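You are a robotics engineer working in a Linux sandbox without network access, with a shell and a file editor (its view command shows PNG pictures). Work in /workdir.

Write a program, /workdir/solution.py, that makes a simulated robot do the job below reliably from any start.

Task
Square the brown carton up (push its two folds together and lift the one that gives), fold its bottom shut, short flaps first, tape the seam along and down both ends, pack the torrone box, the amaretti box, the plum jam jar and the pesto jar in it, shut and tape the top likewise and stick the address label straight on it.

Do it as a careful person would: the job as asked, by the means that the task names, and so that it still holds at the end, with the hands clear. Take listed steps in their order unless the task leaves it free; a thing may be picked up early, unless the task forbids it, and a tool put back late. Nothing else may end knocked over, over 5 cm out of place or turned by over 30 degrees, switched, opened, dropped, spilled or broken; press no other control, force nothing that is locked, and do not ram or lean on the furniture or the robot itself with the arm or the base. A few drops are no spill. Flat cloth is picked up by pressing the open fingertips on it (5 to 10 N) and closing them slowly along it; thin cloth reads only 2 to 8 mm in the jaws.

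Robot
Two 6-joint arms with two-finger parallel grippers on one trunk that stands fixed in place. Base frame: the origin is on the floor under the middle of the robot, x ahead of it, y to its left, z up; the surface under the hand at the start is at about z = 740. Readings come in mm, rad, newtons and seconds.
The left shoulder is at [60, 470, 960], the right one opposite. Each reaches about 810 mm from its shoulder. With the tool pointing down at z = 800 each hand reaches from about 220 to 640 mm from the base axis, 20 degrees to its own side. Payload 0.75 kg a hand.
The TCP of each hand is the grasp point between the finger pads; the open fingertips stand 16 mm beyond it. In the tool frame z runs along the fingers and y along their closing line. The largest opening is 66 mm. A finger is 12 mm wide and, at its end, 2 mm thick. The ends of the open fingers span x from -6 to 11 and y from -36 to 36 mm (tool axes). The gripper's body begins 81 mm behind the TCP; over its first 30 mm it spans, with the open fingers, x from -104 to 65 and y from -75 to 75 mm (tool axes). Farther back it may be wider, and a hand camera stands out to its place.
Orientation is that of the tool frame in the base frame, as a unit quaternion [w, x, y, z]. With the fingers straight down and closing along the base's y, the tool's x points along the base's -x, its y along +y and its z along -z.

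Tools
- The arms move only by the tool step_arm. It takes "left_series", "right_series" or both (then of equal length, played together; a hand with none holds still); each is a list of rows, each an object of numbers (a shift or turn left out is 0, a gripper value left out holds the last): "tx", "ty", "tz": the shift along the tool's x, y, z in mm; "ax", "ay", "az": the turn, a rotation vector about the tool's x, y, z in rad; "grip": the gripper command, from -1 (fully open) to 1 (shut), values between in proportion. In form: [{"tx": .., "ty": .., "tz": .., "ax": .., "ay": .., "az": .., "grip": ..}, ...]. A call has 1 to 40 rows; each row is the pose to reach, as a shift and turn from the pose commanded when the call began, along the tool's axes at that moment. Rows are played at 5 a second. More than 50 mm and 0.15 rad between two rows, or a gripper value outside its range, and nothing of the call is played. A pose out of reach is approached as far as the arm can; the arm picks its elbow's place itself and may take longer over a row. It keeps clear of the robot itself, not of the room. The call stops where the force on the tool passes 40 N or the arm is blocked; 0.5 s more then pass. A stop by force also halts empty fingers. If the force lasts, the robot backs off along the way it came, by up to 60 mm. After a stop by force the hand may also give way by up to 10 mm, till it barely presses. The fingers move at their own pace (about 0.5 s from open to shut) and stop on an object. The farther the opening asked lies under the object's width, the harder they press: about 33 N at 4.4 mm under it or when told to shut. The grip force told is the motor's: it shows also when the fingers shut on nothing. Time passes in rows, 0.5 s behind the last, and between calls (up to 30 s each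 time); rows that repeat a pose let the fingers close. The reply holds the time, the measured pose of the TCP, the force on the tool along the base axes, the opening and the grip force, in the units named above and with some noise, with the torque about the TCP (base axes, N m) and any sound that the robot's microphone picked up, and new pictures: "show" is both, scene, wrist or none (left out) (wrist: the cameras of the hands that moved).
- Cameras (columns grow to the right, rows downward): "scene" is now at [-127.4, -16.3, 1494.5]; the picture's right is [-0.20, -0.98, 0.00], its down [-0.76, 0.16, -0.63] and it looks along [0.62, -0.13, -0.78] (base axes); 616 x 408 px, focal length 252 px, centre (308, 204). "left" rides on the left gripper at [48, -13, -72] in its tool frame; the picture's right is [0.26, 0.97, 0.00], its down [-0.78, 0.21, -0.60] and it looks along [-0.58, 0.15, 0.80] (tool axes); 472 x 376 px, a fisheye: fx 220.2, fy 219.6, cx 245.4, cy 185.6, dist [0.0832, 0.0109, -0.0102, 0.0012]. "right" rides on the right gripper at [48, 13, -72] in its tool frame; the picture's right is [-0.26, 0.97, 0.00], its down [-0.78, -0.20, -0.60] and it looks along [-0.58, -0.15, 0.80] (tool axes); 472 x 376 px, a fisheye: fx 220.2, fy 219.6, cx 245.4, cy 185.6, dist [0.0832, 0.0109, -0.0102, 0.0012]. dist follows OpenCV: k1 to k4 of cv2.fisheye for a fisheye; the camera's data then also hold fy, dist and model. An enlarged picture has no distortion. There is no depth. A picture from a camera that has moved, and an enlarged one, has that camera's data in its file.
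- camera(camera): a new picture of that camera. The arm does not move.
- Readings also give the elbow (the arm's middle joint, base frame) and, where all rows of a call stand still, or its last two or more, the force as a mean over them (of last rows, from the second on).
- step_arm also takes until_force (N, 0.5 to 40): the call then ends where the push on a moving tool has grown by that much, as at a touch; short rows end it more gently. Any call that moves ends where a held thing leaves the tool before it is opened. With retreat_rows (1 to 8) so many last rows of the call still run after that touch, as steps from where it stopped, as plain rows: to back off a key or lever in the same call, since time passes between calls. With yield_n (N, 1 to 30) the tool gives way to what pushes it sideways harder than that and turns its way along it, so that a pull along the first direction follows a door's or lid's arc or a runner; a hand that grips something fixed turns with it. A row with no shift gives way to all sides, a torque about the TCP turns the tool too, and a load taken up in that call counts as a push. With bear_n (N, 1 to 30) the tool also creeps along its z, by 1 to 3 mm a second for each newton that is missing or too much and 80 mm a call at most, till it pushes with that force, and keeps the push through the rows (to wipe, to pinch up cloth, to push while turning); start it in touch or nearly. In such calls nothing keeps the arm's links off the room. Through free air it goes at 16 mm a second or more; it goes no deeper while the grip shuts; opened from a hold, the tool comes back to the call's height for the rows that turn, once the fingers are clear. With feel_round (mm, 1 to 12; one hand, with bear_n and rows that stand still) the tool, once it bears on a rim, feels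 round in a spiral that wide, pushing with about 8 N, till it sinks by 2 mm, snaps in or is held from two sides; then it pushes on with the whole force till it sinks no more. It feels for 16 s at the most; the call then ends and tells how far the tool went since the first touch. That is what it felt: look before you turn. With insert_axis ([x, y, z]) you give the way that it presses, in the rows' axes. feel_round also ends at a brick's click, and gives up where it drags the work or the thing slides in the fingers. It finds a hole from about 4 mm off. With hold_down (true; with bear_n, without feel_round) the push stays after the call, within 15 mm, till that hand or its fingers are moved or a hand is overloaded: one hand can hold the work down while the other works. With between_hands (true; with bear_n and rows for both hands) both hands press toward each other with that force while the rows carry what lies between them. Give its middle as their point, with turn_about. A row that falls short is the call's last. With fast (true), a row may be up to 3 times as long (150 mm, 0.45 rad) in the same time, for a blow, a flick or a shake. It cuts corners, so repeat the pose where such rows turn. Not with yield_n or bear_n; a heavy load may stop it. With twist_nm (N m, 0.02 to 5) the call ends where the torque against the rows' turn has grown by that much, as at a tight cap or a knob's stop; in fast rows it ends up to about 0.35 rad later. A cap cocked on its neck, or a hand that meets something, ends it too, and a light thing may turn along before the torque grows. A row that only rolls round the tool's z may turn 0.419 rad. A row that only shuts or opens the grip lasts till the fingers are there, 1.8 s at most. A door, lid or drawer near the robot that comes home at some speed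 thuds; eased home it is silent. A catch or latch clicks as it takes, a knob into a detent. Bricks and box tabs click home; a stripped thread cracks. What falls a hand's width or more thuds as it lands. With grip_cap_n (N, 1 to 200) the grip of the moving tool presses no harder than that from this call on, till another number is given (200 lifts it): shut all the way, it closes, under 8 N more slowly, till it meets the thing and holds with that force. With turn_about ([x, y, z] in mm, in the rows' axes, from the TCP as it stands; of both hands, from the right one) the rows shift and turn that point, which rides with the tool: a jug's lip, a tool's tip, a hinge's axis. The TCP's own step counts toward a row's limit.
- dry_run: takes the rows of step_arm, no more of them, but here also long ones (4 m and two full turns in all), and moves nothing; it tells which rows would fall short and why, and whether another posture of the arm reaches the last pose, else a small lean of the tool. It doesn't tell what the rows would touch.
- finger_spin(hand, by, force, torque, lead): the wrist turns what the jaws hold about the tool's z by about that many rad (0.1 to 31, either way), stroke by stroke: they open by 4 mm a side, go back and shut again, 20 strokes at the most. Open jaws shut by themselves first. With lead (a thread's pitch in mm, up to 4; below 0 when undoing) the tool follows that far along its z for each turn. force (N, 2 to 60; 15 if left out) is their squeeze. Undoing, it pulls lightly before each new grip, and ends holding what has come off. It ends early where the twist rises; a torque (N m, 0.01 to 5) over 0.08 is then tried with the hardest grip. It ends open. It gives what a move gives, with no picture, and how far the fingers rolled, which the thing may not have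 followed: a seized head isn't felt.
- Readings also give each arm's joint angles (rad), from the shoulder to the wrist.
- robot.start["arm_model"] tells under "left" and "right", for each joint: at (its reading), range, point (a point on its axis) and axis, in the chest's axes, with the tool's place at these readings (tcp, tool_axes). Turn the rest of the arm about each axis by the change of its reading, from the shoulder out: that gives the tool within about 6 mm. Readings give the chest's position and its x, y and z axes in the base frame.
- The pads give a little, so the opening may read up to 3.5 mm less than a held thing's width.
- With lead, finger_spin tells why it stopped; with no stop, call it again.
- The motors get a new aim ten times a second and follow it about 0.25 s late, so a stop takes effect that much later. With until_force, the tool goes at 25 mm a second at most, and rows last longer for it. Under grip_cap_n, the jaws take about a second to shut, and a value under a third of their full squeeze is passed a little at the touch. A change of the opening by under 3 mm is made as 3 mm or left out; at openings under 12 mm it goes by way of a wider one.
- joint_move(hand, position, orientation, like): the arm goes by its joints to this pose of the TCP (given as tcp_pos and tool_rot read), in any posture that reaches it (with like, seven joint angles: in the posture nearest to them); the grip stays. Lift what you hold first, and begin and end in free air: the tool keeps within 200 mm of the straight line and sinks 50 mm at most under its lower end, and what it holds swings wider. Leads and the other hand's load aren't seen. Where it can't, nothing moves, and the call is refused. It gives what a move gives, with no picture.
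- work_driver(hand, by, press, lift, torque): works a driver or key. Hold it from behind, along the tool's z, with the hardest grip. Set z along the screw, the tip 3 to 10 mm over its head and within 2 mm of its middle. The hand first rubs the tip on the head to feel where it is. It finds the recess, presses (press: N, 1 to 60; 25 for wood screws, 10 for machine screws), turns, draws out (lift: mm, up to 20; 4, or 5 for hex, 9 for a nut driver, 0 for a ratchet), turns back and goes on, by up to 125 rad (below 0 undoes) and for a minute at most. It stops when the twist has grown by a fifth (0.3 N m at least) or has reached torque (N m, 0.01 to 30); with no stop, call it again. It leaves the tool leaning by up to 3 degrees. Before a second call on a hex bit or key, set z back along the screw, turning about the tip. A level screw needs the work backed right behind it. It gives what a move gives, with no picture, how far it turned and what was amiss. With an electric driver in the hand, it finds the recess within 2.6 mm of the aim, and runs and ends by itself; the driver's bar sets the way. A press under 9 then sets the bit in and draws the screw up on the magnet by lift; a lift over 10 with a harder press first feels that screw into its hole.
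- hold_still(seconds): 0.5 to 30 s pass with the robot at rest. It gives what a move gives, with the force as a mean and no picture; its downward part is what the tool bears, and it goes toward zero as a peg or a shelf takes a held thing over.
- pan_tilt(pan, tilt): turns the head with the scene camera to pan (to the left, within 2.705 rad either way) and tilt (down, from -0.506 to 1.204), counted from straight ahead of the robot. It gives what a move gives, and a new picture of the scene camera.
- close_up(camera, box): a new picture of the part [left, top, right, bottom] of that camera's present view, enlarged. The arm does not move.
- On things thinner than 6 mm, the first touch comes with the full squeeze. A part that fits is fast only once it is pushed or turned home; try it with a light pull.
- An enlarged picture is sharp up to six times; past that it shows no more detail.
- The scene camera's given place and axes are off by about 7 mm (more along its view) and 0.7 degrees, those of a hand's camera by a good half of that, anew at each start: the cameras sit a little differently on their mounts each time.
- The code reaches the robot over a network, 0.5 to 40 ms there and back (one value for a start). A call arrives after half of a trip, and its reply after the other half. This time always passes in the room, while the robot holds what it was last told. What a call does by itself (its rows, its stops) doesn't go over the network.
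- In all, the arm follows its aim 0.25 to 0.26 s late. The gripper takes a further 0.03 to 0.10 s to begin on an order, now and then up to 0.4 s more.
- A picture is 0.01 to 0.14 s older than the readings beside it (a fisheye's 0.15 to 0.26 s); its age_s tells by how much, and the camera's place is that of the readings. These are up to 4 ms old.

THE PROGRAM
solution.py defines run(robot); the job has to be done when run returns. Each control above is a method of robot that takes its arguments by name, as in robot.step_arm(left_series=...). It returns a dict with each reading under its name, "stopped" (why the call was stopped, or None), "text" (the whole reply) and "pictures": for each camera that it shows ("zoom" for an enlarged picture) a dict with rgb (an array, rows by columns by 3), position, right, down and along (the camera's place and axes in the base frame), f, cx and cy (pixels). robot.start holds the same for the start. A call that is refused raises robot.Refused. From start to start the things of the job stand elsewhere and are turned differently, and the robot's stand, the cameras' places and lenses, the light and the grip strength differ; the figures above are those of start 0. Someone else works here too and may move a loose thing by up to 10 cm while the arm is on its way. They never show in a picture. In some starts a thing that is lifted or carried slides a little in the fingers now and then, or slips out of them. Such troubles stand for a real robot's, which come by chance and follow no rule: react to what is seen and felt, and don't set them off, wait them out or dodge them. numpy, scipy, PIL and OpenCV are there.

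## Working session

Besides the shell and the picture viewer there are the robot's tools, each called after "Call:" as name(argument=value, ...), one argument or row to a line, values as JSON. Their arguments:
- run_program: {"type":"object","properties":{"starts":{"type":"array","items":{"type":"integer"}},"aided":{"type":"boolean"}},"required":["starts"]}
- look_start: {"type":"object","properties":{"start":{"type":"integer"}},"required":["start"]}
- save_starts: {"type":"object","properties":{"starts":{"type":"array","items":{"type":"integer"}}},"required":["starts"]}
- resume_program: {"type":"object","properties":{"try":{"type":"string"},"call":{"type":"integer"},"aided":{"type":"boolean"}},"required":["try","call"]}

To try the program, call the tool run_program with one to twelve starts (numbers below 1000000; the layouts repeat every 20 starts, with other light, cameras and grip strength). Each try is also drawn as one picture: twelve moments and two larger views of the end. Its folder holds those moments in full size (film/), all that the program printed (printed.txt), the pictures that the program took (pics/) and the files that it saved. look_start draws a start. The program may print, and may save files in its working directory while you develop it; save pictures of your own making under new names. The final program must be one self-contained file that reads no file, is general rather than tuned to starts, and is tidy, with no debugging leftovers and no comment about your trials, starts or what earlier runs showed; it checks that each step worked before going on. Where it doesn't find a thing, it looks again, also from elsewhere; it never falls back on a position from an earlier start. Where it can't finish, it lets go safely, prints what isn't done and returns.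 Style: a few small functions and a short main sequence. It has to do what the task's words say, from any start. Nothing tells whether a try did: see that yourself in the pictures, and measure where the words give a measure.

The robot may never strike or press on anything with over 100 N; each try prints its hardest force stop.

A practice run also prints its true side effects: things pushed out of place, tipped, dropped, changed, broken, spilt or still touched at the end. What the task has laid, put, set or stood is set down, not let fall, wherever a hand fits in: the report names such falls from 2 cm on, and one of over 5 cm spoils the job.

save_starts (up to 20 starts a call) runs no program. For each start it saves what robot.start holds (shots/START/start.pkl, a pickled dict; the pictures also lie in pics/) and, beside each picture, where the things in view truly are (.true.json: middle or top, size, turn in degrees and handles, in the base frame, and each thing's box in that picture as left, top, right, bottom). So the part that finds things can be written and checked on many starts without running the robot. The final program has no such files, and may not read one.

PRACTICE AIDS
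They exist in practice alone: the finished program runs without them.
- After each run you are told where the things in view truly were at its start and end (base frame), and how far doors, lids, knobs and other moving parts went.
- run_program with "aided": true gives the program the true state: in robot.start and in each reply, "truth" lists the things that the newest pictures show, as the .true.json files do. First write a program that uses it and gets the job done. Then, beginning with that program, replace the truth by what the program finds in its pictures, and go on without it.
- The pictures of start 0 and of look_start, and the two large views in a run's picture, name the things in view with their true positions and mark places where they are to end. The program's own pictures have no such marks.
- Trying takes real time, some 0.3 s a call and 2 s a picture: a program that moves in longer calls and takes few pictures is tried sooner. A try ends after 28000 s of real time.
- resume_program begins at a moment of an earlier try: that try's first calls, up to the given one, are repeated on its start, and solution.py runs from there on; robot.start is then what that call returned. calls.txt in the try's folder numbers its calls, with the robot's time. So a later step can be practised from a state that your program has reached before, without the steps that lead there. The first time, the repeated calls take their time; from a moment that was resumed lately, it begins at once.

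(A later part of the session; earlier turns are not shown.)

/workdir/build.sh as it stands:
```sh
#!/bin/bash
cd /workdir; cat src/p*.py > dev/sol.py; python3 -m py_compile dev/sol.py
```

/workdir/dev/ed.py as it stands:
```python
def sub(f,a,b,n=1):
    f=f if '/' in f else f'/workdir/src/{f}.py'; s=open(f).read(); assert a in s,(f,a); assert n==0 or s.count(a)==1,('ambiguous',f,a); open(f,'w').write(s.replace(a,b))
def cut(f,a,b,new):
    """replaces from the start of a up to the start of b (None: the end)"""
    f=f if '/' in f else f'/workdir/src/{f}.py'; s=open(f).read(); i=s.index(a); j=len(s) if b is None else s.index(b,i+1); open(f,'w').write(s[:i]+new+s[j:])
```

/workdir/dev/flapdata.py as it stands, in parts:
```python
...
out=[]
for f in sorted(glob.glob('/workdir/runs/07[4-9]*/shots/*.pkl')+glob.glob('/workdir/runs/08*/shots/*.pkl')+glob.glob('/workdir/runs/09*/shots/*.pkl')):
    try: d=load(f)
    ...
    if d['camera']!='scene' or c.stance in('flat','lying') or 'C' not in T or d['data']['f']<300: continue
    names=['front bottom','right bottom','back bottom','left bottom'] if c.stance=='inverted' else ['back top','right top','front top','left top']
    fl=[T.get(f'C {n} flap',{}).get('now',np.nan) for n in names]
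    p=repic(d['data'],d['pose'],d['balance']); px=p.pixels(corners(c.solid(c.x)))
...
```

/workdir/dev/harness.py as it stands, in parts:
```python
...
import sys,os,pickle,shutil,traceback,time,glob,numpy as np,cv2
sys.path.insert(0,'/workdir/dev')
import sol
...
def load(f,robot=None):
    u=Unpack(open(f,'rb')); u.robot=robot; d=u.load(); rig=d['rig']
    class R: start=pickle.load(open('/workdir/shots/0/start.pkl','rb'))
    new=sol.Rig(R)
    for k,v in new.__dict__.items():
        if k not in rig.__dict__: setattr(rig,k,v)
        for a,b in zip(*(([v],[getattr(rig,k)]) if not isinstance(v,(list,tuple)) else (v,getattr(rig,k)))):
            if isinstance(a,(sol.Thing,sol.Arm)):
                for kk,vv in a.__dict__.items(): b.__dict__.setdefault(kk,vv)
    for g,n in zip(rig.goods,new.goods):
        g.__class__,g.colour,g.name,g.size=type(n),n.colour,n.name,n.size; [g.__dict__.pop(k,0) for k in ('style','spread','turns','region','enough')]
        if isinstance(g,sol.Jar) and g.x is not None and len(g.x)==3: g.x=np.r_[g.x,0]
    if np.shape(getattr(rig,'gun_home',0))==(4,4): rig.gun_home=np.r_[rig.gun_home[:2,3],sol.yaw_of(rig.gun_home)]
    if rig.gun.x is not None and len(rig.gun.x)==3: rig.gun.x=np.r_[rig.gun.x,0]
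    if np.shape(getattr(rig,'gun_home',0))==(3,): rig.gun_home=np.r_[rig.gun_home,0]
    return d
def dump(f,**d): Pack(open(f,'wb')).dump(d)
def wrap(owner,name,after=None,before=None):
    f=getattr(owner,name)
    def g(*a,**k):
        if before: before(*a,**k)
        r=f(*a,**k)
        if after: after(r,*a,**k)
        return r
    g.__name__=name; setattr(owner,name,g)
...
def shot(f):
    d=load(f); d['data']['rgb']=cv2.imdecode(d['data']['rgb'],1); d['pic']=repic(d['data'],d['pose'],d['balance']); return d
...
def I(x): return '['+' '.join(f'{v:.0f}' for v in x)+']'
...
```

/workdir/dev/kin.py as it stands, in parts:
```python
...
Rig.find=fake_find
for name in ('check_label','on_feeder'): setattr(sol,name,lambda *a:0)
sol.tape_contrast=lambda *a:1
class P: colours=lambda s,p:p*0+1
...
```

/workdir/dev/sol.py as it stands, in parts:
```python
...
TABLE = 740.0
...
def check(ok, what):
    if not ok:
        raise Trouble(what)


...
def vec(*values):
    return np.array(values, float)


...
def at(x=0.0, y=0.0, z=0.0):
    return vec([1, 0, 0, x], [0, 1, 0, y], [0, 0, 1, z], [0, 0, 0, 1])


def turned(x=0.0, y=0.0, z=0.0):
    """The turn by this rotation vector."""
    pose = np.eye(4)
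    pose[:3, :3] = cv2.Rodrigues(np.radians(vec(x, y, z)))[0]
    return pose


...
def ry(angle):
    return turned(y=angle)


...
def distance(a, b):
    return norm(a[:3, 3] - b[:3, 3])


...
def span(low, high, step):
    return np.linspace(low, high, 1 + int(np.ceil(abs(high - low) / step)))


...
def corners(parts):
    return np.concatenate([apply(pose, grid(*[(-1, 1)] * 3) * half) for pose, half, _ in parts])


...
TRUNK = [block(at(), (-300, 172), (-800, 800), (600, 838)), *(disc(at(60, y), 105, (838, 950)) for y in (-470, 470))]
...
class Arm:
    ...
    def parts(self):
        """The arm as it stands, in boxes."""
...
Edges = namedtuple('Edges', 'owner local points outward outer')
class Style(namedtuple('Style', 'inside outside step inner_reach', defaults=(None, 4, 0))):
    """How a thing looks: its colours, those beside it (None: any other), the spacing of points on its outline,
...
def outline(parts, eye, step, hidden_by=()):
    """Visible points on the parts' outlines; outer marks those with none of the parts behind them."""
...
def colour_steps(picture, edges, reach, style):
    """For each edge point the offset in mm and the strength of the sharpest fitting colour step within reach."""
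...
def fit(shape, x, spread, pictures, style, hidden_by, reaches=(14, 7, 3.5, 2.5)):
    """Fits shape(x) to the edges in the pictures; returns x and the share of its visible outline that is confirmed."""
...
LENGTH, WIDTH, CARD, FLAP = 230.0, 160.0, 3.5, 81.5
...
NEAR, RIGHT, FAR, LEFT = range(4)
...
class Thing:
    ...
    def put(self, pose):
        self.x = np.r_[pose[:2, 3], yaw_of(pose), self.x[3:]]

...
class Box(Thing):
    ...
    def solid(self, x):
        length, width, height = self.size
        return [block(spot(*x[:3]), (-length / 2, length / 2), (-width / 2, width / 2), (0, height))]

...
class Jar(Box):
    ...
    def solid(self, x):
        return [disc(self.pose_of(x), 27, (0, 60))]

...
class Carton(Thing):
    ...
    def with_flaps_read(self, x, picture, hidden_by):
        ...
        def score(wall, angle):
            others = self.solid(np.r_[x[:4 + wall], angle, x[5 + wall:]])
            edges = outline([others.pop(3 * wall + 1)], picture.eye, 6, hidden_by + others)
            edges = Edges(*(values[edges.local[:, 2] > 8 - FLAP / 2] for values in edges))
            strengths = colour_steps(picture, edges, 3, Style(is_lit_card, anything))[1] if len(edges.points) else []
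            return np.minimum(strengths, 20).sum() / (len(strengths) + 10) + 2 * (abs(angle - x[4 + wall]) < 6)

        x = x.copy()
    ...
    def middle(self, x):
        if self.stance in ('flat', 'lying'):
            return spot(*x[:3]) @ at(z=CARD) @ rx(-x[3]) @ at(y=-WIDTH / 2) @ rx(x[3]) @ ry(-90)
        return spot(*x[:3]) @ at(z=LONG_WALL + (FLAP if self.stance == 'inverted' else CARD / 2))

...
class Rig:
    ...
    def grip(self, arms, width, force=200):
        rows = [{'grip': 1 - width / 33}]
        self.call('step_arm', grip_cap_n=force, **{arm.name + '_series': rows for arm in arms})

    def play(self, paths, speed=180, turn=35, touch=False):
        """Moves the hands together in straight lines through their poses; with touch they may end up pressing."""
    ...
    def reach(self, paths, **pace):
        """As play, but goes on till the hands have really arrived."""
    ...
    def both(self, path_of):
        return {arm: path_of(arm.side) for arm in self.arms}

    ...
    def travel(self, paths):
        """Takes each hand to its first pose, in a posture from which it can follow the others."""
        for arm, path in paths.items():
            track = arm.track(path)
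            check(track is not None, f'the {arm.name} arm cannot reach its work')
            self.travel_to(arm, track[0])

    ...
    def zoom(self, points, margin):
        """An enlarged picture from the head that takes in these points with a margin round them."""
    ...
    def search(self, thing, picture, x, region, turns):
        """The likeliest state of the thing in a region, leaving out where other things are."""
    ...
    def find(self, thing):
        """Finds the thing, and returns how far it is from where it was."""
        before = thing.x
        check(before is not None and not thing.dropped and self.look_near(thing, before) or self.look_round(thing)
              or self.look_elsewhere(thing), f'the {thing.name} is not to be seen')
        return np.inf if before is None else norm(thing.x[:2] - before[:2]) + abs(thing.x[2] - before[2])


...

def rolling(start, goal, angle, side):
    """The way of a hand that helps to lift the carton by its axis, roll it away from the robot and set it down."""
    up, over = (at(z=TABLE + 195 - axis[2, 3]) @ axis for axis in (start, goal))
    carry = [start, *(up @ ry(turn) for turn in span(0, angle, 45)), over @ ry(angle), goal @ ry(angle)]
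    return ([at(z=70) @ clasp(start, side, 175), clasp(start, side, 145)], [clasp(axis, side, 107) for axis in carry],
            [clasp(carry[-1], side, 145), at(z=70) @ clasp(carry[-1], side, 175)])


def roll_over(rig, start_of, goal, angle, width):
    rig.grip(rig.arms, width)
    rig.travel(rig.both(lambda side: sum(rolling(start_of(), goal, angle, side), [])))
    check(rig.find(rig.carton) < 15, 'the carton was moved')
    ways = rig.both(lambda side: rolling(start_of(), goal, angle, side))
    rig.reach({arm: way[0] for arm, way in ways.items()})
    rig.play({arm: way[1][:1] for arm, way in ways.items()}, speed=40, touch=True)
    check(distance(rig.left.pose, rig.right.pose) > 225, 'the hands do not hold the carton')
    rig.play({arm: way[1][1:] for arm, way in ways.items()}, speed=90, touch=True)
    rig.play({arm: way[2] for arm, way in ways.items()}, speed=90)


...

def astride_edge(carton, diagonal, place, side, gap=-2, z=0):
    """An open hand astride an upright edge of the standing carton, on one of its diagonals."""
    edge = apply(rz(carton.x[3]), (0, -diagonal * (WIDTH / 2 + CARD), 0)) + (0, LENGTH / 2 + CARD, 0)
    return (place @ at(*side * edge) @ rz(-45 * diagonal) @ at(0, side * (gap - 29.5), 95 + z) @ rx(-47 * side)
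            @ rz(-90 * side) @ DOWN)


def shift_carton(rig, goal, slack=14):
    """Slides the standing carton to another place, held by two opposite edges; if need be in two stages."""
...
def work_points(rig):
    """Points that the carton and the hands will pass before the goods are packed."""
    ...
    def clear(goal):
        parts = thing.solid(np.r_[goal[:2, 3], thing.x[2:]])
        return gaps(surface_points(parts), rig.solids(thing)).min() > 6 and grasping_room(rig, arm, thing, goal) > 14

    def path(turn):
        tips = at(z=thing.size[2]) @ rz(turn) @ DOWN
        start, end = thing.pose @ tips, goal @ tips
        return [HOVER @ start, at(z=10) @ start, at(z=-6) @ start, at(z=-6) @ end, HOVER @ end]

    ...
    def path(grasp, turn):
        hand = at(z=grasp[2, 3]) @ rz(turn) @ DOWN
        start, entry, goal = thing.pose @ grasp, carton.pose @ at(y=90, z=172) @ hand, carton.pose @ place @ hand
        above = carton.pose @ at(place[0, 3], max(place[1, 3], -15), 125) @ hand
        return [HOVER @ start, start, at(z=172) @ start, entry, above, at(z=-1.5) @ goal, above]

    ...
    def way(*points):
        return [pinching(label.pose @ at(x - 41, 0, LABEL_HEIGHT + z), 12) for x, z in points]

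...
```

```bash
cd /workdir; cat > dev/flap2.py <<'EOF'
"""score curves of loose flaps on past shots -> state/flap2_N.pkl"""
import sys; sys.path.insert(0,'/workdir/dev')
from harness import *
from sol import *
out=[]; part=int(sys.argv[1])
for f in sorted(glob.glob('/workdir/runs/08[7-9]*/shots/*.pkl')+glob.glob('/workdir/runs/09*/shots/*.pkl'))[part::2]:
    try: d=load(f)
    except Exception as e: continue
    rig=d['rig']; c=rig.carton; T=d['T']
    if d['camera']!='scene' or not c.loose or 'C' not in T or d['data']['f']<300: continue
    d=shot(f); p=d['pic']; names=['front bottom','right bottom','back bottom','left bottom'] if c.stance=='inverted' else ['back top','right top','front top','left top']
    fl=[T.get(f'C {n} flap',{}).get('now',np.nan) for n in names]; loose=c.loose; exp=c.x[4:].copy(); hid=[*TRUNK,*rig.left.parts(),*rig.right.parts()]
    x=rig.search(c,p,c.x,c.x[:2,None]+(-30,30),c.x[2]+span(-12,12,4))
    try: x,share=fit(c.visible,x,c.spread,[p],c.style,hid)
    except Trouble: continue
    y=np.r_[x[:4],np.where(np.isnan(fl),x[4:],fl)]
    for w in loose:
        sc=[]
        for a in span(-80,120,4):
            z=y.copy(); z[4+w]=a; parts=c.solid(z); q=parts.pop(3*w+1); e=outline([q],p.eye,6,hid+parts); e=Edges(*(v[e.local[:,2]>-FLAP/2+8] for v in e))
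            s=colour_steps(p,e,3,Style(is_lit_card,anything))[1] if len(e.points) else []; sc.append(np.minimum(s,20).sum()/(len(s)+10))
        out.append((f[14:-4].replace('_start','/').replace('/shots',''),c.stance[:3],w,exp[w],fl[w],x[4+w],np.array(sc)))
pickle.dump(out,open(f'/workdir/state/flap2_{part}.pkl','wb'))
EOF
(timeout 570 python3 dev/flap2.py 0 & timeout 570 python3 dev/flap2.py 1; wait); cat > /tmp/t.py <<'EOF'
import pickle,numpy as np,collections
D=sum((pickle.load(open(f'/workdir/state/flap2_{i}.pkl','rb')) for i in (0,1)),[]); A=np.linspace(-80,120,51); G=collections.defaultdict(list)
for n,st,w,e,t,x,s in D:
    if np.isnan(t): continue
    ok=A<=(92 if w%2==0 else 120); G[(st,w,int(round(t/25)*25))].append((s[(abs(A-t)<7)].max(),s[(abs(A-t)>(35 if w%2 and t>80 else 15))&ok].max(),A[ok][np.where(abs(A-t)>(35 if w%2 and t>80 else 15),s,0)[ok].argmax()],abs(e-t)))
for k in sorted(G):
    v=np.array(G[k]); print(k,len(v),'true',np.percentile(v[:,0],(0,10,50)).round(1),'spur',np.percentile(v[:,1],(50,90,100)).round(1),'at',np.median(v[:,2]),'margin',np.percentile(v[:,0]-v[:,1],(0,10,50)).round(1),'exp err',np.percentile(v[:,3],(50,100)).round())
EOF
python3 /tmp/t.py
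```

```text
Traceback (most recent call last):
  File "/workdir/dev/flap2.py", line 13, in <module>
    x=rig.search(c,p,c.x,c.x[:2,None]+(-30,30),c.x[2]+span(-12,12,4))
  File "/workdir/dev/sol.py", line 1119, in search
    free = gaps(np.c_[places, np.full(len(places), TABLE + 10)], self.solids(thing)) > 15
                                                                 ~~~~~~~~~~~^^^^^^^
  File "/workdir/dev/sol.py", line 980, in solids
    return [part for thing in self.things() if thing not in spared for part in thing.solid(thing.x)]
                                                                               ~~~~~~~~~~~^^^^^^^^^
  File "/workdir/dev/sol.py", line 794, in solid
    return self.dull_parts(self.frame(x)) + self.red_parts(self.frame(x), (-1, 1))
                           ~~~~~~~~~~^^^
  File "/workdir/dev/sol.py", line 784, in frame
    roll, pitch, height = self.resting(x)
                          ~~~~~~~~~~~~^^^
  File "/workdir/dev/sol.py", line 770, in resting
    return self.restings[round(x[3])]
           ~~~~~~~~~~~~~^^^^^^^^^^^^^
IndexError: list index out of range
Traceback (most recent call last):
  File "/tmp/t.py", line 2, in <module>
    D=sum((pickle.load(open(f'/workdir/state/flap2_{i}.pkl','rb')) for i in (0,1)),[]); A=np.linspace(-80,120,51); G=collections.defaultdict(list)
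  File "/tmp/t.py", line 2, in <genexpr>
    D=sum((pickle.load(open(f'/workdir/state/flap2_{i}.pkl','rb')) for i in (0,1)),[]); A=np.linspace(-80,120,51); G=collections.defaultdict(list)
                       ~~~~^^^^^^^^^^^^^^^^^^^^^^^^^^^^^^^^^^^^^^
FileNotFoundError: [Errno 2] No such file or directory: '/workdir/state/flap2_1.pkl'
```

```bash
cd /workdir; python3 - <<'EOF'
import sys; sys.path.insert(0,'/workdir/dev')
from ed import *
sub('/workdir/dev/harness.py',"    if np.shape(getattr(rig,'gun_home',0))==(3,)","    if rig.gun.x is not None and rig.gun.x[3]>10: rig.gun.x[3]={180:1,90:2,270:3}[round(rig.gun.x[3])]\n    if not hasattr(rig,'busy') and hasattr(rig,'opening_place'): rig.busy=sol.work_points(rig)\n    if np.shape(getattr(rig,'gun_home',0))==(3,)")
EOF
(timeout 570 python3 dev/flap2.py 0 & timeout 570 python3 dev/flap2.py 1; wait); python3 /tmp/t.py
```

```text
('inv', 0, 50) 69 true [15.4 17.1 17.3] spur [15.6 15.9 16.1] at 36.0 margin [1.2 1.4 1.7] exp err [4. 4.]
('inv', 0, 100) 26 true [6.2 6.5 8.5] spur [10.4 11.3 11.7] at -20.0 margin [-4.4 -3.8 -1.9] exp err [  2. 110.]
('inv', 1, 100) 38 true [11.2 12.8 13.6] spur [11.8 12.2 12.5] at 8.0 margin [-0.6  1.   2. ] exp err [ 5. 15.]
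('inv', 2, 50) 69 true [17.  17.2 17.3] spur [13.7 14.  14.8] at 72.0 margin [2.5 3.2 3.6] exp err [4. 4.]
('inv', 2, 100) 26 true [8.9 9.  9.2] spur [12.3 13.7 14.7] at 32.0 margin [-5.7 -4.7 -3. ] exp err [ 1. 60.]
('inv', 3, 100) 38 true [11.  12.5 13.4] spur [10.3 11.  12.2] at 12.0 margin [0.2 1.9 2.9] exp err [ 3. 15.]
('upr', 0, -75) 9 true [17.3 17.3 17.3] spur [12.1 13.8 16.3] at 88.0 margin [1.  3.5 5.2] exp err [3. 4.]
('upr', 0, -50) 16 true [17.3 17.3 17.3] spur [11.2 12.3 13. ] at 20.0 margin [4.3 5.  6.1] exp err [1. 1.]
('upr', 0, 50) 35 true [17.1 17.2 17.3] spur [17.2 17.3 17.3] at 64.0 margin [-0.1  0.   0.1] exp err [1. 4.]
('upr', 0, 100) 22 true [7.5 7.5 8.3] spur [11.  11.1 11.1] at -20.0 margin [-3.2 -3.  -2.3] exp err [  1. 111.]
('upr', 1, -75) 25 true [16.8 16.8 16.8] spur [14.  15.2 15.9] at 12.0 margin [0.9 1.6 2.8] exp err [3. 4.]
('upr', 1, 100) 24 true [15.7 15.9 15.9] spur [11.9 13.2 13.6] at 12.0 margin [2.3 2.7 4. ] exp err [4. 9.]
('upr', 2, -75) 17 true [16.2 16.4 16.6] spur [15.7 16.6 16.9] at -44.0 margin [0.2 0.2 1. ] exp err [2. 5.]
('upr', 2, -50) 8 true [16.5 16.6 17.1] spur [16.4 16.7 16.9] at -44.0 margin [0.2 0.3 0.6] exp err [1. 3.]
('upr', 2, 50) 35 true [16.2 16.4 16.6] spur [15.9 16.6 17.2] at 72.0 margin [-0.4 -0.1  0.7] exp err [ 1. 27.]
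('upr', 2, 100) 22 true [8.  8.1 8.4] spur [11.4 11.9 12.1] at 28.0 margin [-3.3 -3.3 -3.2] exp err [ 2. 61.]
('upr', 3, -75) 25 true [16.5 16.8 16.8] spur [13.2 15.  15.3] at 12.0 margin [1.5 1.9 3.7] exp err [2. 4.]
('upr', 3, 75) 23 true [16.5 16.5 16.7] spur [ 9.6 12.4 13.4] at 8.0 margin [3.1 4.2 7.1] exp err [9. 9.]
('upr', 3, 100) 1 true [16.7 16.7 16.7] spur [10. 10. 10.] at 8.0 margin [6.7 6.7 6.7] exp err [8. 8.]
```

```bash
cd /workdir; cat > /tmp/e.py <<'EOF'
import sys; sys.path.insert(0,'/workdir/dev')
from ed import *
sub('p4','''            return np.minimum(strengths, 20).sum() / (len(strengths) + 10) + 2 * (abs(angle - x[4 + wall]) < 6)
''','''            expected = (2 if wall in (NEAR, FAR) else 5) * (abs(angle - x[4 + wall]) < 6)
            return np.minimum(strengths, 20).sum() / (len(strengths) + 10) + expected
''')
cut('p7','def roll_over(','def astride_edge(','''def tilt_in_hands(rig, goal):
    """By how much the carton, held over the goal, has turned between the hands; 0 unless that shows clearly."""
    carton, hidden_by = rig.carton, [*TRUNK, *rig.left.parts(), *rig.right.parts()]

    def shape(x):
        held = raised(goal) @ at(*x[:3]) @ turned(*x[3:]) @ inv(goal)
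        return [part._replace(pose=held @ part.pose) for part in carton.solid(carton.x)]

    picture = rig.zoom(corners(shape(np.zeros(6))), 60)
    x, share = max((fit(shape, vec(0, 0, 0, 0, tilt, 0), vec(8, 8, 8, 1, 8, 2), [picture], carton.style, hidden_by)
                    for tilt in span(-48, 48, 12)), key=lambda option: option[1])
    return x[4] if share > 0.6 and abs(x[4]) > 10 else 0


def roll_over(rig, start_of, goal, angle, width, stance, walls):
    """Takes the carton between the hands, rolls it into another stance and stands it at the packing place."""
    carton = rig.carton
    rig.grip(rig.arms, width)
    rig.travel(rig.both(lambda side: sum(rolling(start_of(), goal, angle, side), [])))
    check(rig.find(carton) < 15, 'the carton was moved')
    start = start_of()
    ways = rig.both(partial(rolling, start, goal, angle))
    rig.reach({arm: way[0] for arm, way in ways.items()})
    rig.play({arm: way[1][:1] for arm, way in ways.items()}, speed=40, touch=True)
    check(distance(rig.left.pose, rig.right.pose) > 225, 'the hands do not hold the carton')
    rig.play({arm: way[1][1:-1] for arm, way in ways.items()}, speed=90, touch=True)
    carton.stance, carton.x[3:], carton.strips = stance, (walls, 0, 0, 0, 0), 0
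    carton.put(rig.packing_place)
    ways = rig.both(partial(rolling, start, goal, angle - tilt_in_hands(rig, goal)))
    rig.play({arm: way[1][-2:] for arm, way in ways.items()}, speed=90, touch=True)
    rig.play({arm: way[2] for arm, way in ways.items()}, speed=90)


def stand_on_head(rig):
    """Stands the opened carton on its top flaps."""
    carton = rig.carton
    if carton.stance == 'lying':
        roll_over(rig, lambda: carton.pose @ at(y=-80 * np.cos(np.radians(carton.x[3])), z=110),
                  rig.packing_place @ at(27, 0, 134), 90, 66, 'inverted', 89)
    rig.find(carton)


def turning_goal(rig):
    return rig.packing_place @ at(z=82)


def turn_upright(rig):
    carton = rig.carton
    if carton.stance == 'inverted':
        shift_carton(rig, rig.packing_place)
        roll_over(rig, lambda: carton.pose @ at(z=110), turning_goal(rig), 180, 32, 'upright', 180 - carton.x[3])
    rig.find(carton)


''')
sub('p7','''def rolling(''','''def raised(axis):
    return at(z=TABLE + 195 - axis[2, 3]) @ axis


def rolling(''')
sub('p7','''    up, over = (at(z=TABLE + 195 - axis[2, 3]) @ axis for axis in (start, goal))
    carry = [start, *(up @ ry(turn) for turn in span(0, angle, 45)), over @ ry(angle), goal @ ry(angle)]
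''','''    carry = [start, *(raised(start) @ ry(turn) for turn in span(0, angle, 45)),
             raised(goal) @ ry(angle), goal @ ry(angle)]
''')
sub('/workdir/dev/kin.py',"for name in ('check_label','on_feeder'): setattr(sol,name,lambda *a:0)","for name in ('check_label','on_feeder'): setattr(sol,name,lambda *a:0)\nsol.tilt_in_hands=lambda *a:float(os.environ.get('TILT',0))")
EOF
python3 /tmp/e.py; ./build.sh; cat > /tmp/t.py <<'EOF'
import sys; sys.path.insert(0,'/workdir/dev')
from harness import *
from sol import *
import sol
R=[]; wrap(sol,'fit',lambda r,*a,**k:R.append(r)); ims=[]
for s,ns in ((109,(313,500)),(114,(333,523)),(117,(307,494)),(119,(329,516))):
    for k,n in enumerate(ns):
        d=shot(f'runs/094_start{s}/shots/{n:04d}.pkl'); rig=d['rig']; c=rig.carton; rig.zoom=lambda *a:d['pic']
        c.stance=['inverted','upright'][k]; c.x[3:]=(89,0,0,0,0) if k==0 else (180-c.x[3],0,0,0,0); c.put(rig.packing_place); goal=turning_goal(rig) if k else rig.packing_place@at(27,0,134)
        R.clear(); t0=time.time(); print(s,n,tilt_in_hands(rig,goal),I(max(R,key=lambda r:r[1])[0]),' '.join(f'{x[4]:.0f}:{sh:.2f}' for x,sh in R),'%.0fs'%(time.time()-t0))
EOF
python3 /tmp/t.py; cd dev; (TILT=45 python3 kin.py 2 12 | cut -c1-330 & TILT=-45 python3 kin.py 11 18 | cut -c1-330; wait) | sed 's/\[2 [^]]*\]//'
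```

```text
109 313 0 [15 -5 -2 0 1 -0] -44:0.16 -61:0.18 -13:0.26 1:0.79 1:0.75 1:0.71 10:0.49 29:0.32 37:0.42 1s
109 500 0 [19 0 -4 -0 1 2] -48:0.34 -41:0.41 -8:0.62 1:0.95 1:0.95 1:0.95 6:0.88 26:0.42 38:0.36 1s
114 333 0 [15 -1 -1 1 1 -0] -47:0.14 -33:0.06 -6:0.49 1:0.93 1:0.92 1:0.92 6:0.59 26:0.31 37:0.48 1s
114 523 0 [19 2 -5 -0 2 -1] -46:0.33 -43:0.40 -8:0.59 2:0.91 2:0.90 2:0.90 2:0.90 35:0.36 42:0.35 1s
117 307 0 [16 -2 -2 1 1 -0] -45:0.09 -56:0.10 -6:0.51 1:0.88 1:0.88 1:0.88 3:0.73 21:0.34 37:0.45 1s
117 494 0 [16 3 -2 1 1 0] -48:0.30 -53:0.32 -8:0.53 1:0.91 1:0.91 1:0.91 3:0.90 29:0.35 48:0.39 1s
119 329 0 [14 1 -6 0 1 2] -45:0.12 -51:0.09 -7:0.38 1:0.81 1:0.79 1:0.79 4:0.65 29:0.24 31:0.25 1s
119 516 0 [18 -0 -3 0 -0 5] -49:0.38 -41:0.42 -11:0.56 0:0.87 -0:0.87 -0:0.88 2:0.88 25:0.44 36:0.45 1s
2 sim 1069s 493 calls cpu 25s  [8 l:label=4@1504] [9 l:amaret=6@1454] [10 l:trunk=5@1558] [20 l:label=4@1504]
12 sim 1046s 483 calls cpu 21s 
11 sim 1064s 490 calls cpu 25s  [8 l:label=4@1504] [9 l:table=-16@1454 l:label=4@1273 l:torron=-15@1454 r:table=-16@1454] [10 l:trunk=5@1558] [20 l:label=-1@2077] [21 l:trunk=0@2109]
18 sim 1065s 492 calls cpu 24s  [9 l:table=-16@1454 r:table=-15@1453]
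```

```bash
cd /workdir; ls; cat build.sh; cat kin.sh; wc -l src/*.py; grep -n "def " src/p7.py
```

```text
brief.sh
build.sh
dev
go.sh
kin.sh
last.sh
mont.py
pics
runs
says.sh
shots
solution.py
src
start0
state
v
#!/bin/bash
cd /workdir; cat src/p*.py > dev/sol.py; python3 -m py_compile dev/sol.py
#!/bin/bash
cd /workdir; ./build.sh; cd dev; (python3 kin.py 1 2 3 6 9 > /tmp/s1 2>&1 & python3 kin.py 11 12 16 18 19 > /tmp/s2 2>&1; wait); cat /tmp/s1 /tmp/s2 | cut -c1-400
   145 src/p1.py
   185 src/p2.py
   237 src/p3.py
   330 src/p4.py
   266 src/p5.py
   104 src/p6.py
   314 src/p7.py
   300 src/p8.py
   375 src/p9.py
  2256 total
3:def haul(rig, hand_at, goal):
10:def near_enough(pose, goal, shift=12, turn=4):
14:def at_fold(pose, side, y, z, lean=None):
19:def on_flat(place, side, z=0.0):
24:def slide_flat(rig):
44:def pop_open(rig):
48:    def arc(angle, radius=156):
51:    def beside(z):
54:    def gives(z):
89:def astride_corner(pose, angle, press):
97:def overbend(rig):
101:    def stop(y, z):
104:    def sweep_over(first, last):
108:    def beside(gap):
127:def square_up(rig):
140:def clasp(axis, side, gap):
145:def raised(axis):
149:def rolling(start, goal, angle, side):
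157:def tilt_in_hands(rig, goal):
161:    def shape(x):
171:def roll_over(rig, start_of, goal, angle, width, stance, walls):
190:def stand_on_head(rig):
199:def turning_goal(rig):
203:def turn_upright(rig):
211:def astride_edge(carton, diagonal, place, side, gap=-2, z=0):
218:def shift_carton(rig, goal, slack=14):
222:    def ways(stage, astride):
244:def at_flap(carton, wall, angle, radius, off, turn):
251:def astride_short(carton, side, angle, off):
257:def at_short(carton, side, angle, off):
261:def at_long(carton, side, angle, off):
269:def bend(rig, walls, hand_at, width, off, end, rest):
273:    def paths(side):
298:def fold_short_flaps(rig):
302:def fold_long_flaps(rig):
306:def spread_long_flaps(rig):
311:def spread_short_flaps(rig):
```

```bash
cd /workdir; cat src/p7.py
```

```text
# ---------------------------------------------------------------------------------------------- making up the carton

def haul(rig, hand_at, goal):
    """Slides the carton to the goal with hands that press on it."""
    way = [blend(rig.carton.pose, goal, share) for share in span(0, 1, 0.25)]
    rig.play(rig.both(lambda side: [hand_at(place, side) for place in way]), speed=70, turn=20, touch=True)
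    rig.carton.put(goal)


def near_enough(pose, goal, shift=12, turn=4):
    return np.all(norm(difference(pose, goal), axis=1) < (shift, turn))


def at_fold(pose, side, y, z, lean=None):
    """A hand with the edges of its fingertips at this point of the lying carton, leaning away from it."""
    return pose @ at(-5, y, z) @ rx(lean or (-30 if side > 0 else 35)) @ SIDEWAYS @ at(-5 * side)


def on_flat(place, side, z=0.0):
    """A hand that presses on the flat carton near one of its folds."""
    return at(*apply(place, (0, 165 * side - 80, z + 7.5 - side))) @ rz(15) @ rx(-35 * side) @ rz(-90 * side) @ DOWN


def slide_flat(rig):
    """Slides the flat carton to where there is room to open it."""
    carton, goal = rig.carton, rig.opening_place
    rig.grip(rig.arms, 0)
    for _ in range(4):
        rig.find(carton)
        if near_enough(carton.pose, goal):
            return
        rig.travel(rig.both(lambda side: [on_flat(place, side, z)
                                          for place, z in ((carton.pose, 60), (carton.pose, 0), (goal, 0))]))
        if rig.find(carton) < 15:
            rig.reach(rig.both(lambda side: [on_flat(carton.pose, side, 16)]))
            rig.play(rig.both(lambda side: [on_flat(carton.pose, side)]), speed=30, touch=True)
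            haul(rig, on_flat, goal)
            lag = at(*np.mean([(arm.aim - arm.pose)[:2, 3] for arm in rig.arms], 0))
            rig.play({arm: [lag @ arm.aim] for arm in rig.arms}, speed=50, touch=True)
            rig.play({arm: [at(z=5) @ arm.pose, at(y=70 * arm.side, z=60) @ arm.pose] for arm in rig.arms})
    raise Trouble('the flat carton does not slide into place')


def pop_open(rig):
    """Pushes the two folds together and lifts the right one till the walls stand upright."""
    carton, left, right = rig.carton, rig.left, rig.right

    def arc(angle, radius=156):
        return at_fold(pose, -1, -111 - radius * np.cos(np.radians(angle)), 3.5 + radius * np.sin(np.radians(angle)))

    def beside(z):
        return rig.both(lambda side: [at_fold(pose, side, 124 if side > 0 else -285, z)])

    def gives(z):
        rig.reach({left: beside(8)[left], right: beside(16)[right]})
        rig.reach({right: beside(z)[right]}, speed=20)
        rig.play({left: [at_fold(carton.pose, 1, 110, 4)], right: [at_fold(pose, -1, -265, z)]}, speed=20, touch=True)
        rig.play({right: [at_fold(pose, -1, *point) for point in ((-261, 20), (-255, 35), (-245, 55), (-235, 75))]},
                 speed=25, touch=True)
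        if apply(inv(pose) @ right.pose, (-5, 0, 0))[1] < -244:
            return True
        rig.play({left: beside(8)[left], right: beside(60)[right]})
        return False

    flat = carton.x[3] < 12
    if flat:
        carton.stance, carton.x[3] = 'flat', 2
        slide_flat(rig)
    pose = carton.pose
    rig.grip(rig.arms, 56)
    rig.travel({left: beside(70)[left] + beside(5)[left], right: beside(70)[right] + [arc(0), arc(90)]})
    check(rig.find(carton) < 15, 'the carton was moved')
    pose = carton.pose
    rig.reach(beside(25))
    rig.play(beside(1), speed=30, touch=True)
    pose = at(z=right.pose[2, 3] - beside(5.5)[right][0][2, 3]) @ pose
    carton.stance = 'lying'
    if flat:
        check(any(map(gives, (7, 9, 5.5, 11))), 'the right fold does not give')
    else:
        rig.play({left: [at_fold(carton.pose, 1, 120, 5)], right: [arc(4)]}, speed=50, touch=True)
    rig.play({left: [at_fold(carton.pose, 1, 117, 5)], right: [arc(35)]}, speed=50, touch=True)
    rig.play({right: [arc(angle) for angle in span(45, 90, 9)]}, speed=50, touch=True)
    rig.wait(14)
    rig.play({right: [arc(angle) for angle in (78, 68, 58)] + [arc(45, 165), arc(30, 200)]}, speed=80)
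    rig.play({left: [at_fold(pose, 1, 130, 15), at_fold(pose, 1, 190, 90)], right: [arc(28, 215), arc(35, 260)]})


def astride_corner(pose, angle, press):
    """A hand with one finger on the right wall, which stands at this angle, and the other pressing on the top."""
    lean, tilt = np.interp(angle, (30, 55, 90, 140), (66, 45, 45, 20)), np.radians(angle)
    z = 7 + WIDTH * np.sin(tilt) - 36 * np.sin(np.radians(lean))
    y = -LENGTH / 2 - CARD / np.sin(tilt) - (z - CARD) / np.tan(tilt)
    return pose @ at(0, y, z - press) @ rx(lean) @ DOWN @ at(y=18)


def overbend(rig):
    """Bends the walls well past upright, so that they spring back no farther than that."""
    carton, left, right = rig.carton, rig.left, rig.right

    def stop(y, z):
        return at_fold(carton.pose, 1, y, z, -39)

    def sweep_over(first, last):
        return [astride_corner(carton.pose, angle, np.interp(angle, (75, 95, 115, 140), (-3, 12, 11, 4)))
                for angle in span(first, last, 8)]

    def beside(gap):
        return astride_corner(carton.pose, carton.x[3], -3) @ at(z=-gap) @ at(y=-4)

    rig.grip([left], 56)
    rig.grip([right], 36)
    rig.travel({left: [stop(180, 80), stop(117, 5)], right: [beside(90), *sweep_over(carton.x[3], 140)]})
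    check(rig.find(carton) < 15, 'the carton was moved')
    rig.reach({left: [stop(126, 12)], right: [beside(35)]})
    rig.play({left: [stop(115, 4)], right: [beside(0)]}, speed=40, touch=True)
    rig.play({right: sweep_over(carton.x[3], 99)}, speed=50, touch=True)
    rig.wait(8)
    rig.play({left: [stop(140, 18), stop(300, 170)]})
    rig.play({right: sweep_over(105, 140)}, speed=40, touch=True)
    rig.wait(6)
    rig.play({right: [astride_corner(carton.pose, angle, press) for angle, press in ((125, 0), (110, -6), (95, -45))]},
             speed=50)
    rig.play({right: [at(y=-170) @ right.pose]})


def square_up(rig):
    carton = rig.carton
    rig.find(carton)
    if carton.x[3] < 32:
        pop_open(rig)
        rig.find(carton)
    check(carton.x[3] >= 32, 'the carton stays flat')
    if carton.x[3] < 68:
        overbend(rig)
        rig.find(carton)
    check(carton.x[3] > 68, 'the walls fall back')


def clasp(axis, side, gap):
    """A level hand that presses on an end wall of the carton."""
    return axis @ axes((1, 0, 0), (0, 0, side), (0, -side, 0), (0, side * gap, 0))


def raised(axis):
    return at(z=TABLE + 195 - axis[2, 3]) @ axis


def rolling(start, goal, angle, side):
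    """The way of a hand that helps to lift the carton by its axis, roll it away from the robot and set it down."""
    carry = [start, *(raised(start) @ ry(turn) for turn in span(0, angle, 45)),
             raised(goal) @ ry(angle), goal @ ry(angle)]
    return ([at(z=70) @ clasp(start, side, 175), clasp(start, side, 145)], [clasp(axis, side, 107) for axis in carry],
            [clasp(carry[-1], side, 145), at(z=70) @ clasp(carry[-1], side, 175)])


def tilt_in_hands(rig, goal):
    """By how much the carton, held over the goal, has turned between the hands; 0 unless that shows clearly."""
    carton, hidden_by = rig.carton, [*TRUNK, *rig.left.parts(), *rig.right.parts()]

    def shape(x):
        held = raised(goal) @ at(*x[:3]) @ turned(*x[3:]) @ inv(goal)
        return [part._replace(pose=held @ part.pose) for part in carton.solid(carton.x)]

    picture = rig.zoom(corners(shape(np.zeros(6))), 60)
    x, share = max((fit(shape, vec(0, 0, 0, 0, tilt, 0), vec(8, 8, 8, 1, 8, 2), [picture], carton.style, hidden_by)
                    for tilt in span(-48, 48, 12)), key=lambda option: option[1])
    return x[4] if share > 0.6 and abs(x[4]) > 10 else 0


def roll_over(rig, start_of, goal, angle, width, stance, walls):
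    """Takes the carton between the hands, rolls it into another stance and stands it at the packing place."""
    carton = rig.carton
    rig.grip(rig.arms, width)
    rig.travel(rig.both(lambda side: sum(rolling(start_of(), goal, angle, side), [])))
    check(rig.find(carton) < 15, 'the carton was moved')
    start = start_of()
    ways = rig.both(partial(rolling, start, goal, angle))
    rig.reach({arm: way[0] for arm, way in ways.items()})
    rig.play({arm: way[1][:1] for arm, way in ways.items()}, speed=40, touch=True)
    check(distance(rig.left.pose, rig.right.pose) > 225, 'the hands do not hold the carton')
    rig.play({arm: way[1][1:-1] for arm, way in ways.items()}, speed=90, touch=True)
    carton.stance, carton.x[3:], carton.strips = stance, (walls, 0, 0, 0, 0), 0
    carton.put(rig.packing_place)
    ways = rig.both(partial(rolling, start, goal, angle - tilt_in_hands(rig, goal)))
    rig.play({arm: way[1][-2:] for arm, way in ways.items()}, speed=90, touch=True)
    rig.play({arm: way[2] for arm, way in ways.items()}, speed=90)


def stand_on_head(rig):
    """Stands the opened carton on its top flaps."""
    carton = rig.carton
    if carton.stance == 'lying':
        roll_over(rig, lambda: carton.pose @ at(y=-80 * np.cos(np.radians(carton.x[3])), z=110),
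                  rig.packing_place @ at(27, 0, 134), 90, 66, 'inverted', 89)
    rig.find(carton)


def turning_goal(rig):
    return rig.packing_place @ at(z=82)


def turn_upright(rig):
    carton = rig.carton
    if carton.stance == 'inverted':
        shift_carton(rig, rig.packing_place)
        roll_over(rig, lambda: carton.pose @ at(z=110), turning_goal(rig), 180, 32, 'upright', 180 - carton.x[3])
    rig.find(carton)


def astride_edge(carton, diagonal, place, side, gap=-2, z=0):
    """An open hand astride an upright edge of the standing carton, on one of its diagonals."""
    edge = apply(rz(carton.x[3]), (0, -diagonal * (WIDTH / 2 + CARD), 0)) + (0, LENGTH / 2 + CARD, 0)
    return (place @ at(*side * edge) @ rz(-45 * diagonal) @ at(0, side * (gap - 29.5), 95 + z) @ rx(-47 * side)
            @ rz(-90 * side) @ DOWN)


def shift_carton(rig, goal, slack=14):
    """Slides the standing carton to another place, held by two opposite edges; if need be in two stages."""
    carton = rig.carton

    def ways(stage, astride):
        return rig.both(lambda side: [astride(carton.pose, side, 50, 60), astride(carton.pose, side),
                                      astride(stage, side), astride(stage, side, 50, 60)])

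    for _ in range(5):
        rig.find(carton)
        if near_enough(carton.pose, goal, slack, slack / 2.8):
            return
        rig.grip(rig.arms, 66)
        options = ((blend(carton.pose, goal, share), partial(astride_edge, carton, diagonal))
                   for share in (1, 0.5, 0.25) for diagonal in (1, -1))
        stage, astride = next((option for option in options if rig.room(ways(*option), carton) > -5), (None, None))
        check(astride, 'the hands cannot get hold of the carton')
        rig.travel(ways(stage, astride))
        if rig.find(carton) < 15:
            rig.reach(rig.both(lambda side: [astride(carton.pose, side, 25)]))
            rig.play(rig.both(lambda side: [astride(carton.pose, side)]), speed=40, touch=True)
            haul(rig, astride, stage)
            rig.play(rig.both(lambda side: [astride(stage, side, 25), astride(stage, side, 50, 60)]), speed=90)
    raise Trouble('the carton does not slide into place')


def at_flap(carton, wall, angle, radius, off, turn):
    """A hand turned so, its tip this far off the outside of a flap; beside the edge of one that stands outward."""
    _, height, frame = carton.walls(carton.x)[wall]
    edge = frame @ at(z=height) @ rx(-angle) @ at(z=FLAP) @ rx(min(angle, 0) if off > 0 else 0)
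    return at(*apply(edge, (0, -off, radius - FLAP))) @ rz(carton.x[2]) @ turn @ DOWN


def astride_short(carton, side, angle, off):
    """An open hand astride an end wall, with its inner finger on the short flap."""
    lean = np.interp(angle, (0, 90, 135, 160), (32, 25, 22, 12))
    return at_flap(carton, LEFT if side > 0 else RIGHT, angle, 46, off, rx(-side * lean)) @ at(y=side * 34)


def at_short(carton, side, angle, off):
    return at_flap(carton, LEFT if side > 0 else RIGHT, angle, 60, off, rx(-side * 12))


def at_long(carton, side, angle, off):
    """The left hand works the near flap and the right hand the far one, so that their pushes cancel."""
    if side > 0:
        return at_flap(carton, NEAR, angle, 62, off, at(y=-30) @ ry(-19) @ rx(-np.interp(angle, (-20, 50), (12, 35))))
    shift, lean = np.interp(angle, (-60, 0), (-45, -30)), np.interp(angle, (-60, 0), (52, 40))
    return at_flap(carton, FAR, angle, 62, off, at(y=shift) @ ry(4) @ rx(lean))


def bend(rig, walls, hand_at, width, off, end, rest):
    """Bends two opposite flaps together to the angle end, and keeps them there till their creases have set."""
    carton, way = rig.carton, np.sign(off)

    def paths(side):
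        begin = way * min(way * carton.x[4:][walls]) - way * 5
        first = hand_at(carton, side, begin, off + way * 14)
        last = hand_at(carton, side, rest - way * 25, off + way * 10)
        return ([at(y=side * 70, z=65) @ first, at(y=side * 20, z=35) @ first, first],
                [hand_at(carton, side, angle, off) for angle in span(begin, end, 15)],
                [hand_at(carton, side, angle, off + way * 3) for angle in span(end, rest - way * 25, 15)[1:]]
                + [at(z=45) @ last, at(y=side * 130, z=80) @ last])

    rig.find(carton)
    if min(carton.x[4:]) > -25:
        shift_carton(rig, rig.packing_place, 25)
    rig.grip(rig.arms, width)
    rig.travel(rig.both(lambda side: sum(paths(side), [])))
    check(rig.find(carton) < 15, 'the carton was moved')
    ways = rig.both(paths)
    rig.reach({arm: way[0] for arm, way in ways.items()})
    carton.x[4:][walls], carton.loose = rest, walls
    rig.push({arm: way[1] for arm, way in ways.items()}, speed=60)
    rig.wait(13)
    rig.play({arm: way[2] for arm, way in ways.items()}, speed=100)
    rig.find(carton)
    check(min(way * carton.x[4:][walls]) > way * rest - 22, 'the flaps spring back')


def fold_short_flaps(rig):
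    bend(rig, [LEFT, RIGHT], astride_short, width=66, off=2.75, end=166, rest=96)


def fold_long_flaps(rig):
    bend(rig, [NEAR, FAR], at_long, width=0, off=5, end=102, rest=49)


def spread_long_flaps(rig):
    """The top flaps are bent outward, so that a hand can reach into the carton."""
    bend(rig, [NEAR, FAR], at_long, width=0, off=-5, end=-112, rest=-61)


def spread_short_flaps(rig):
    bend(rig, [LEFT, RIGHT], at_short, width=0, off=-4, end=-112, rest=-63)
```

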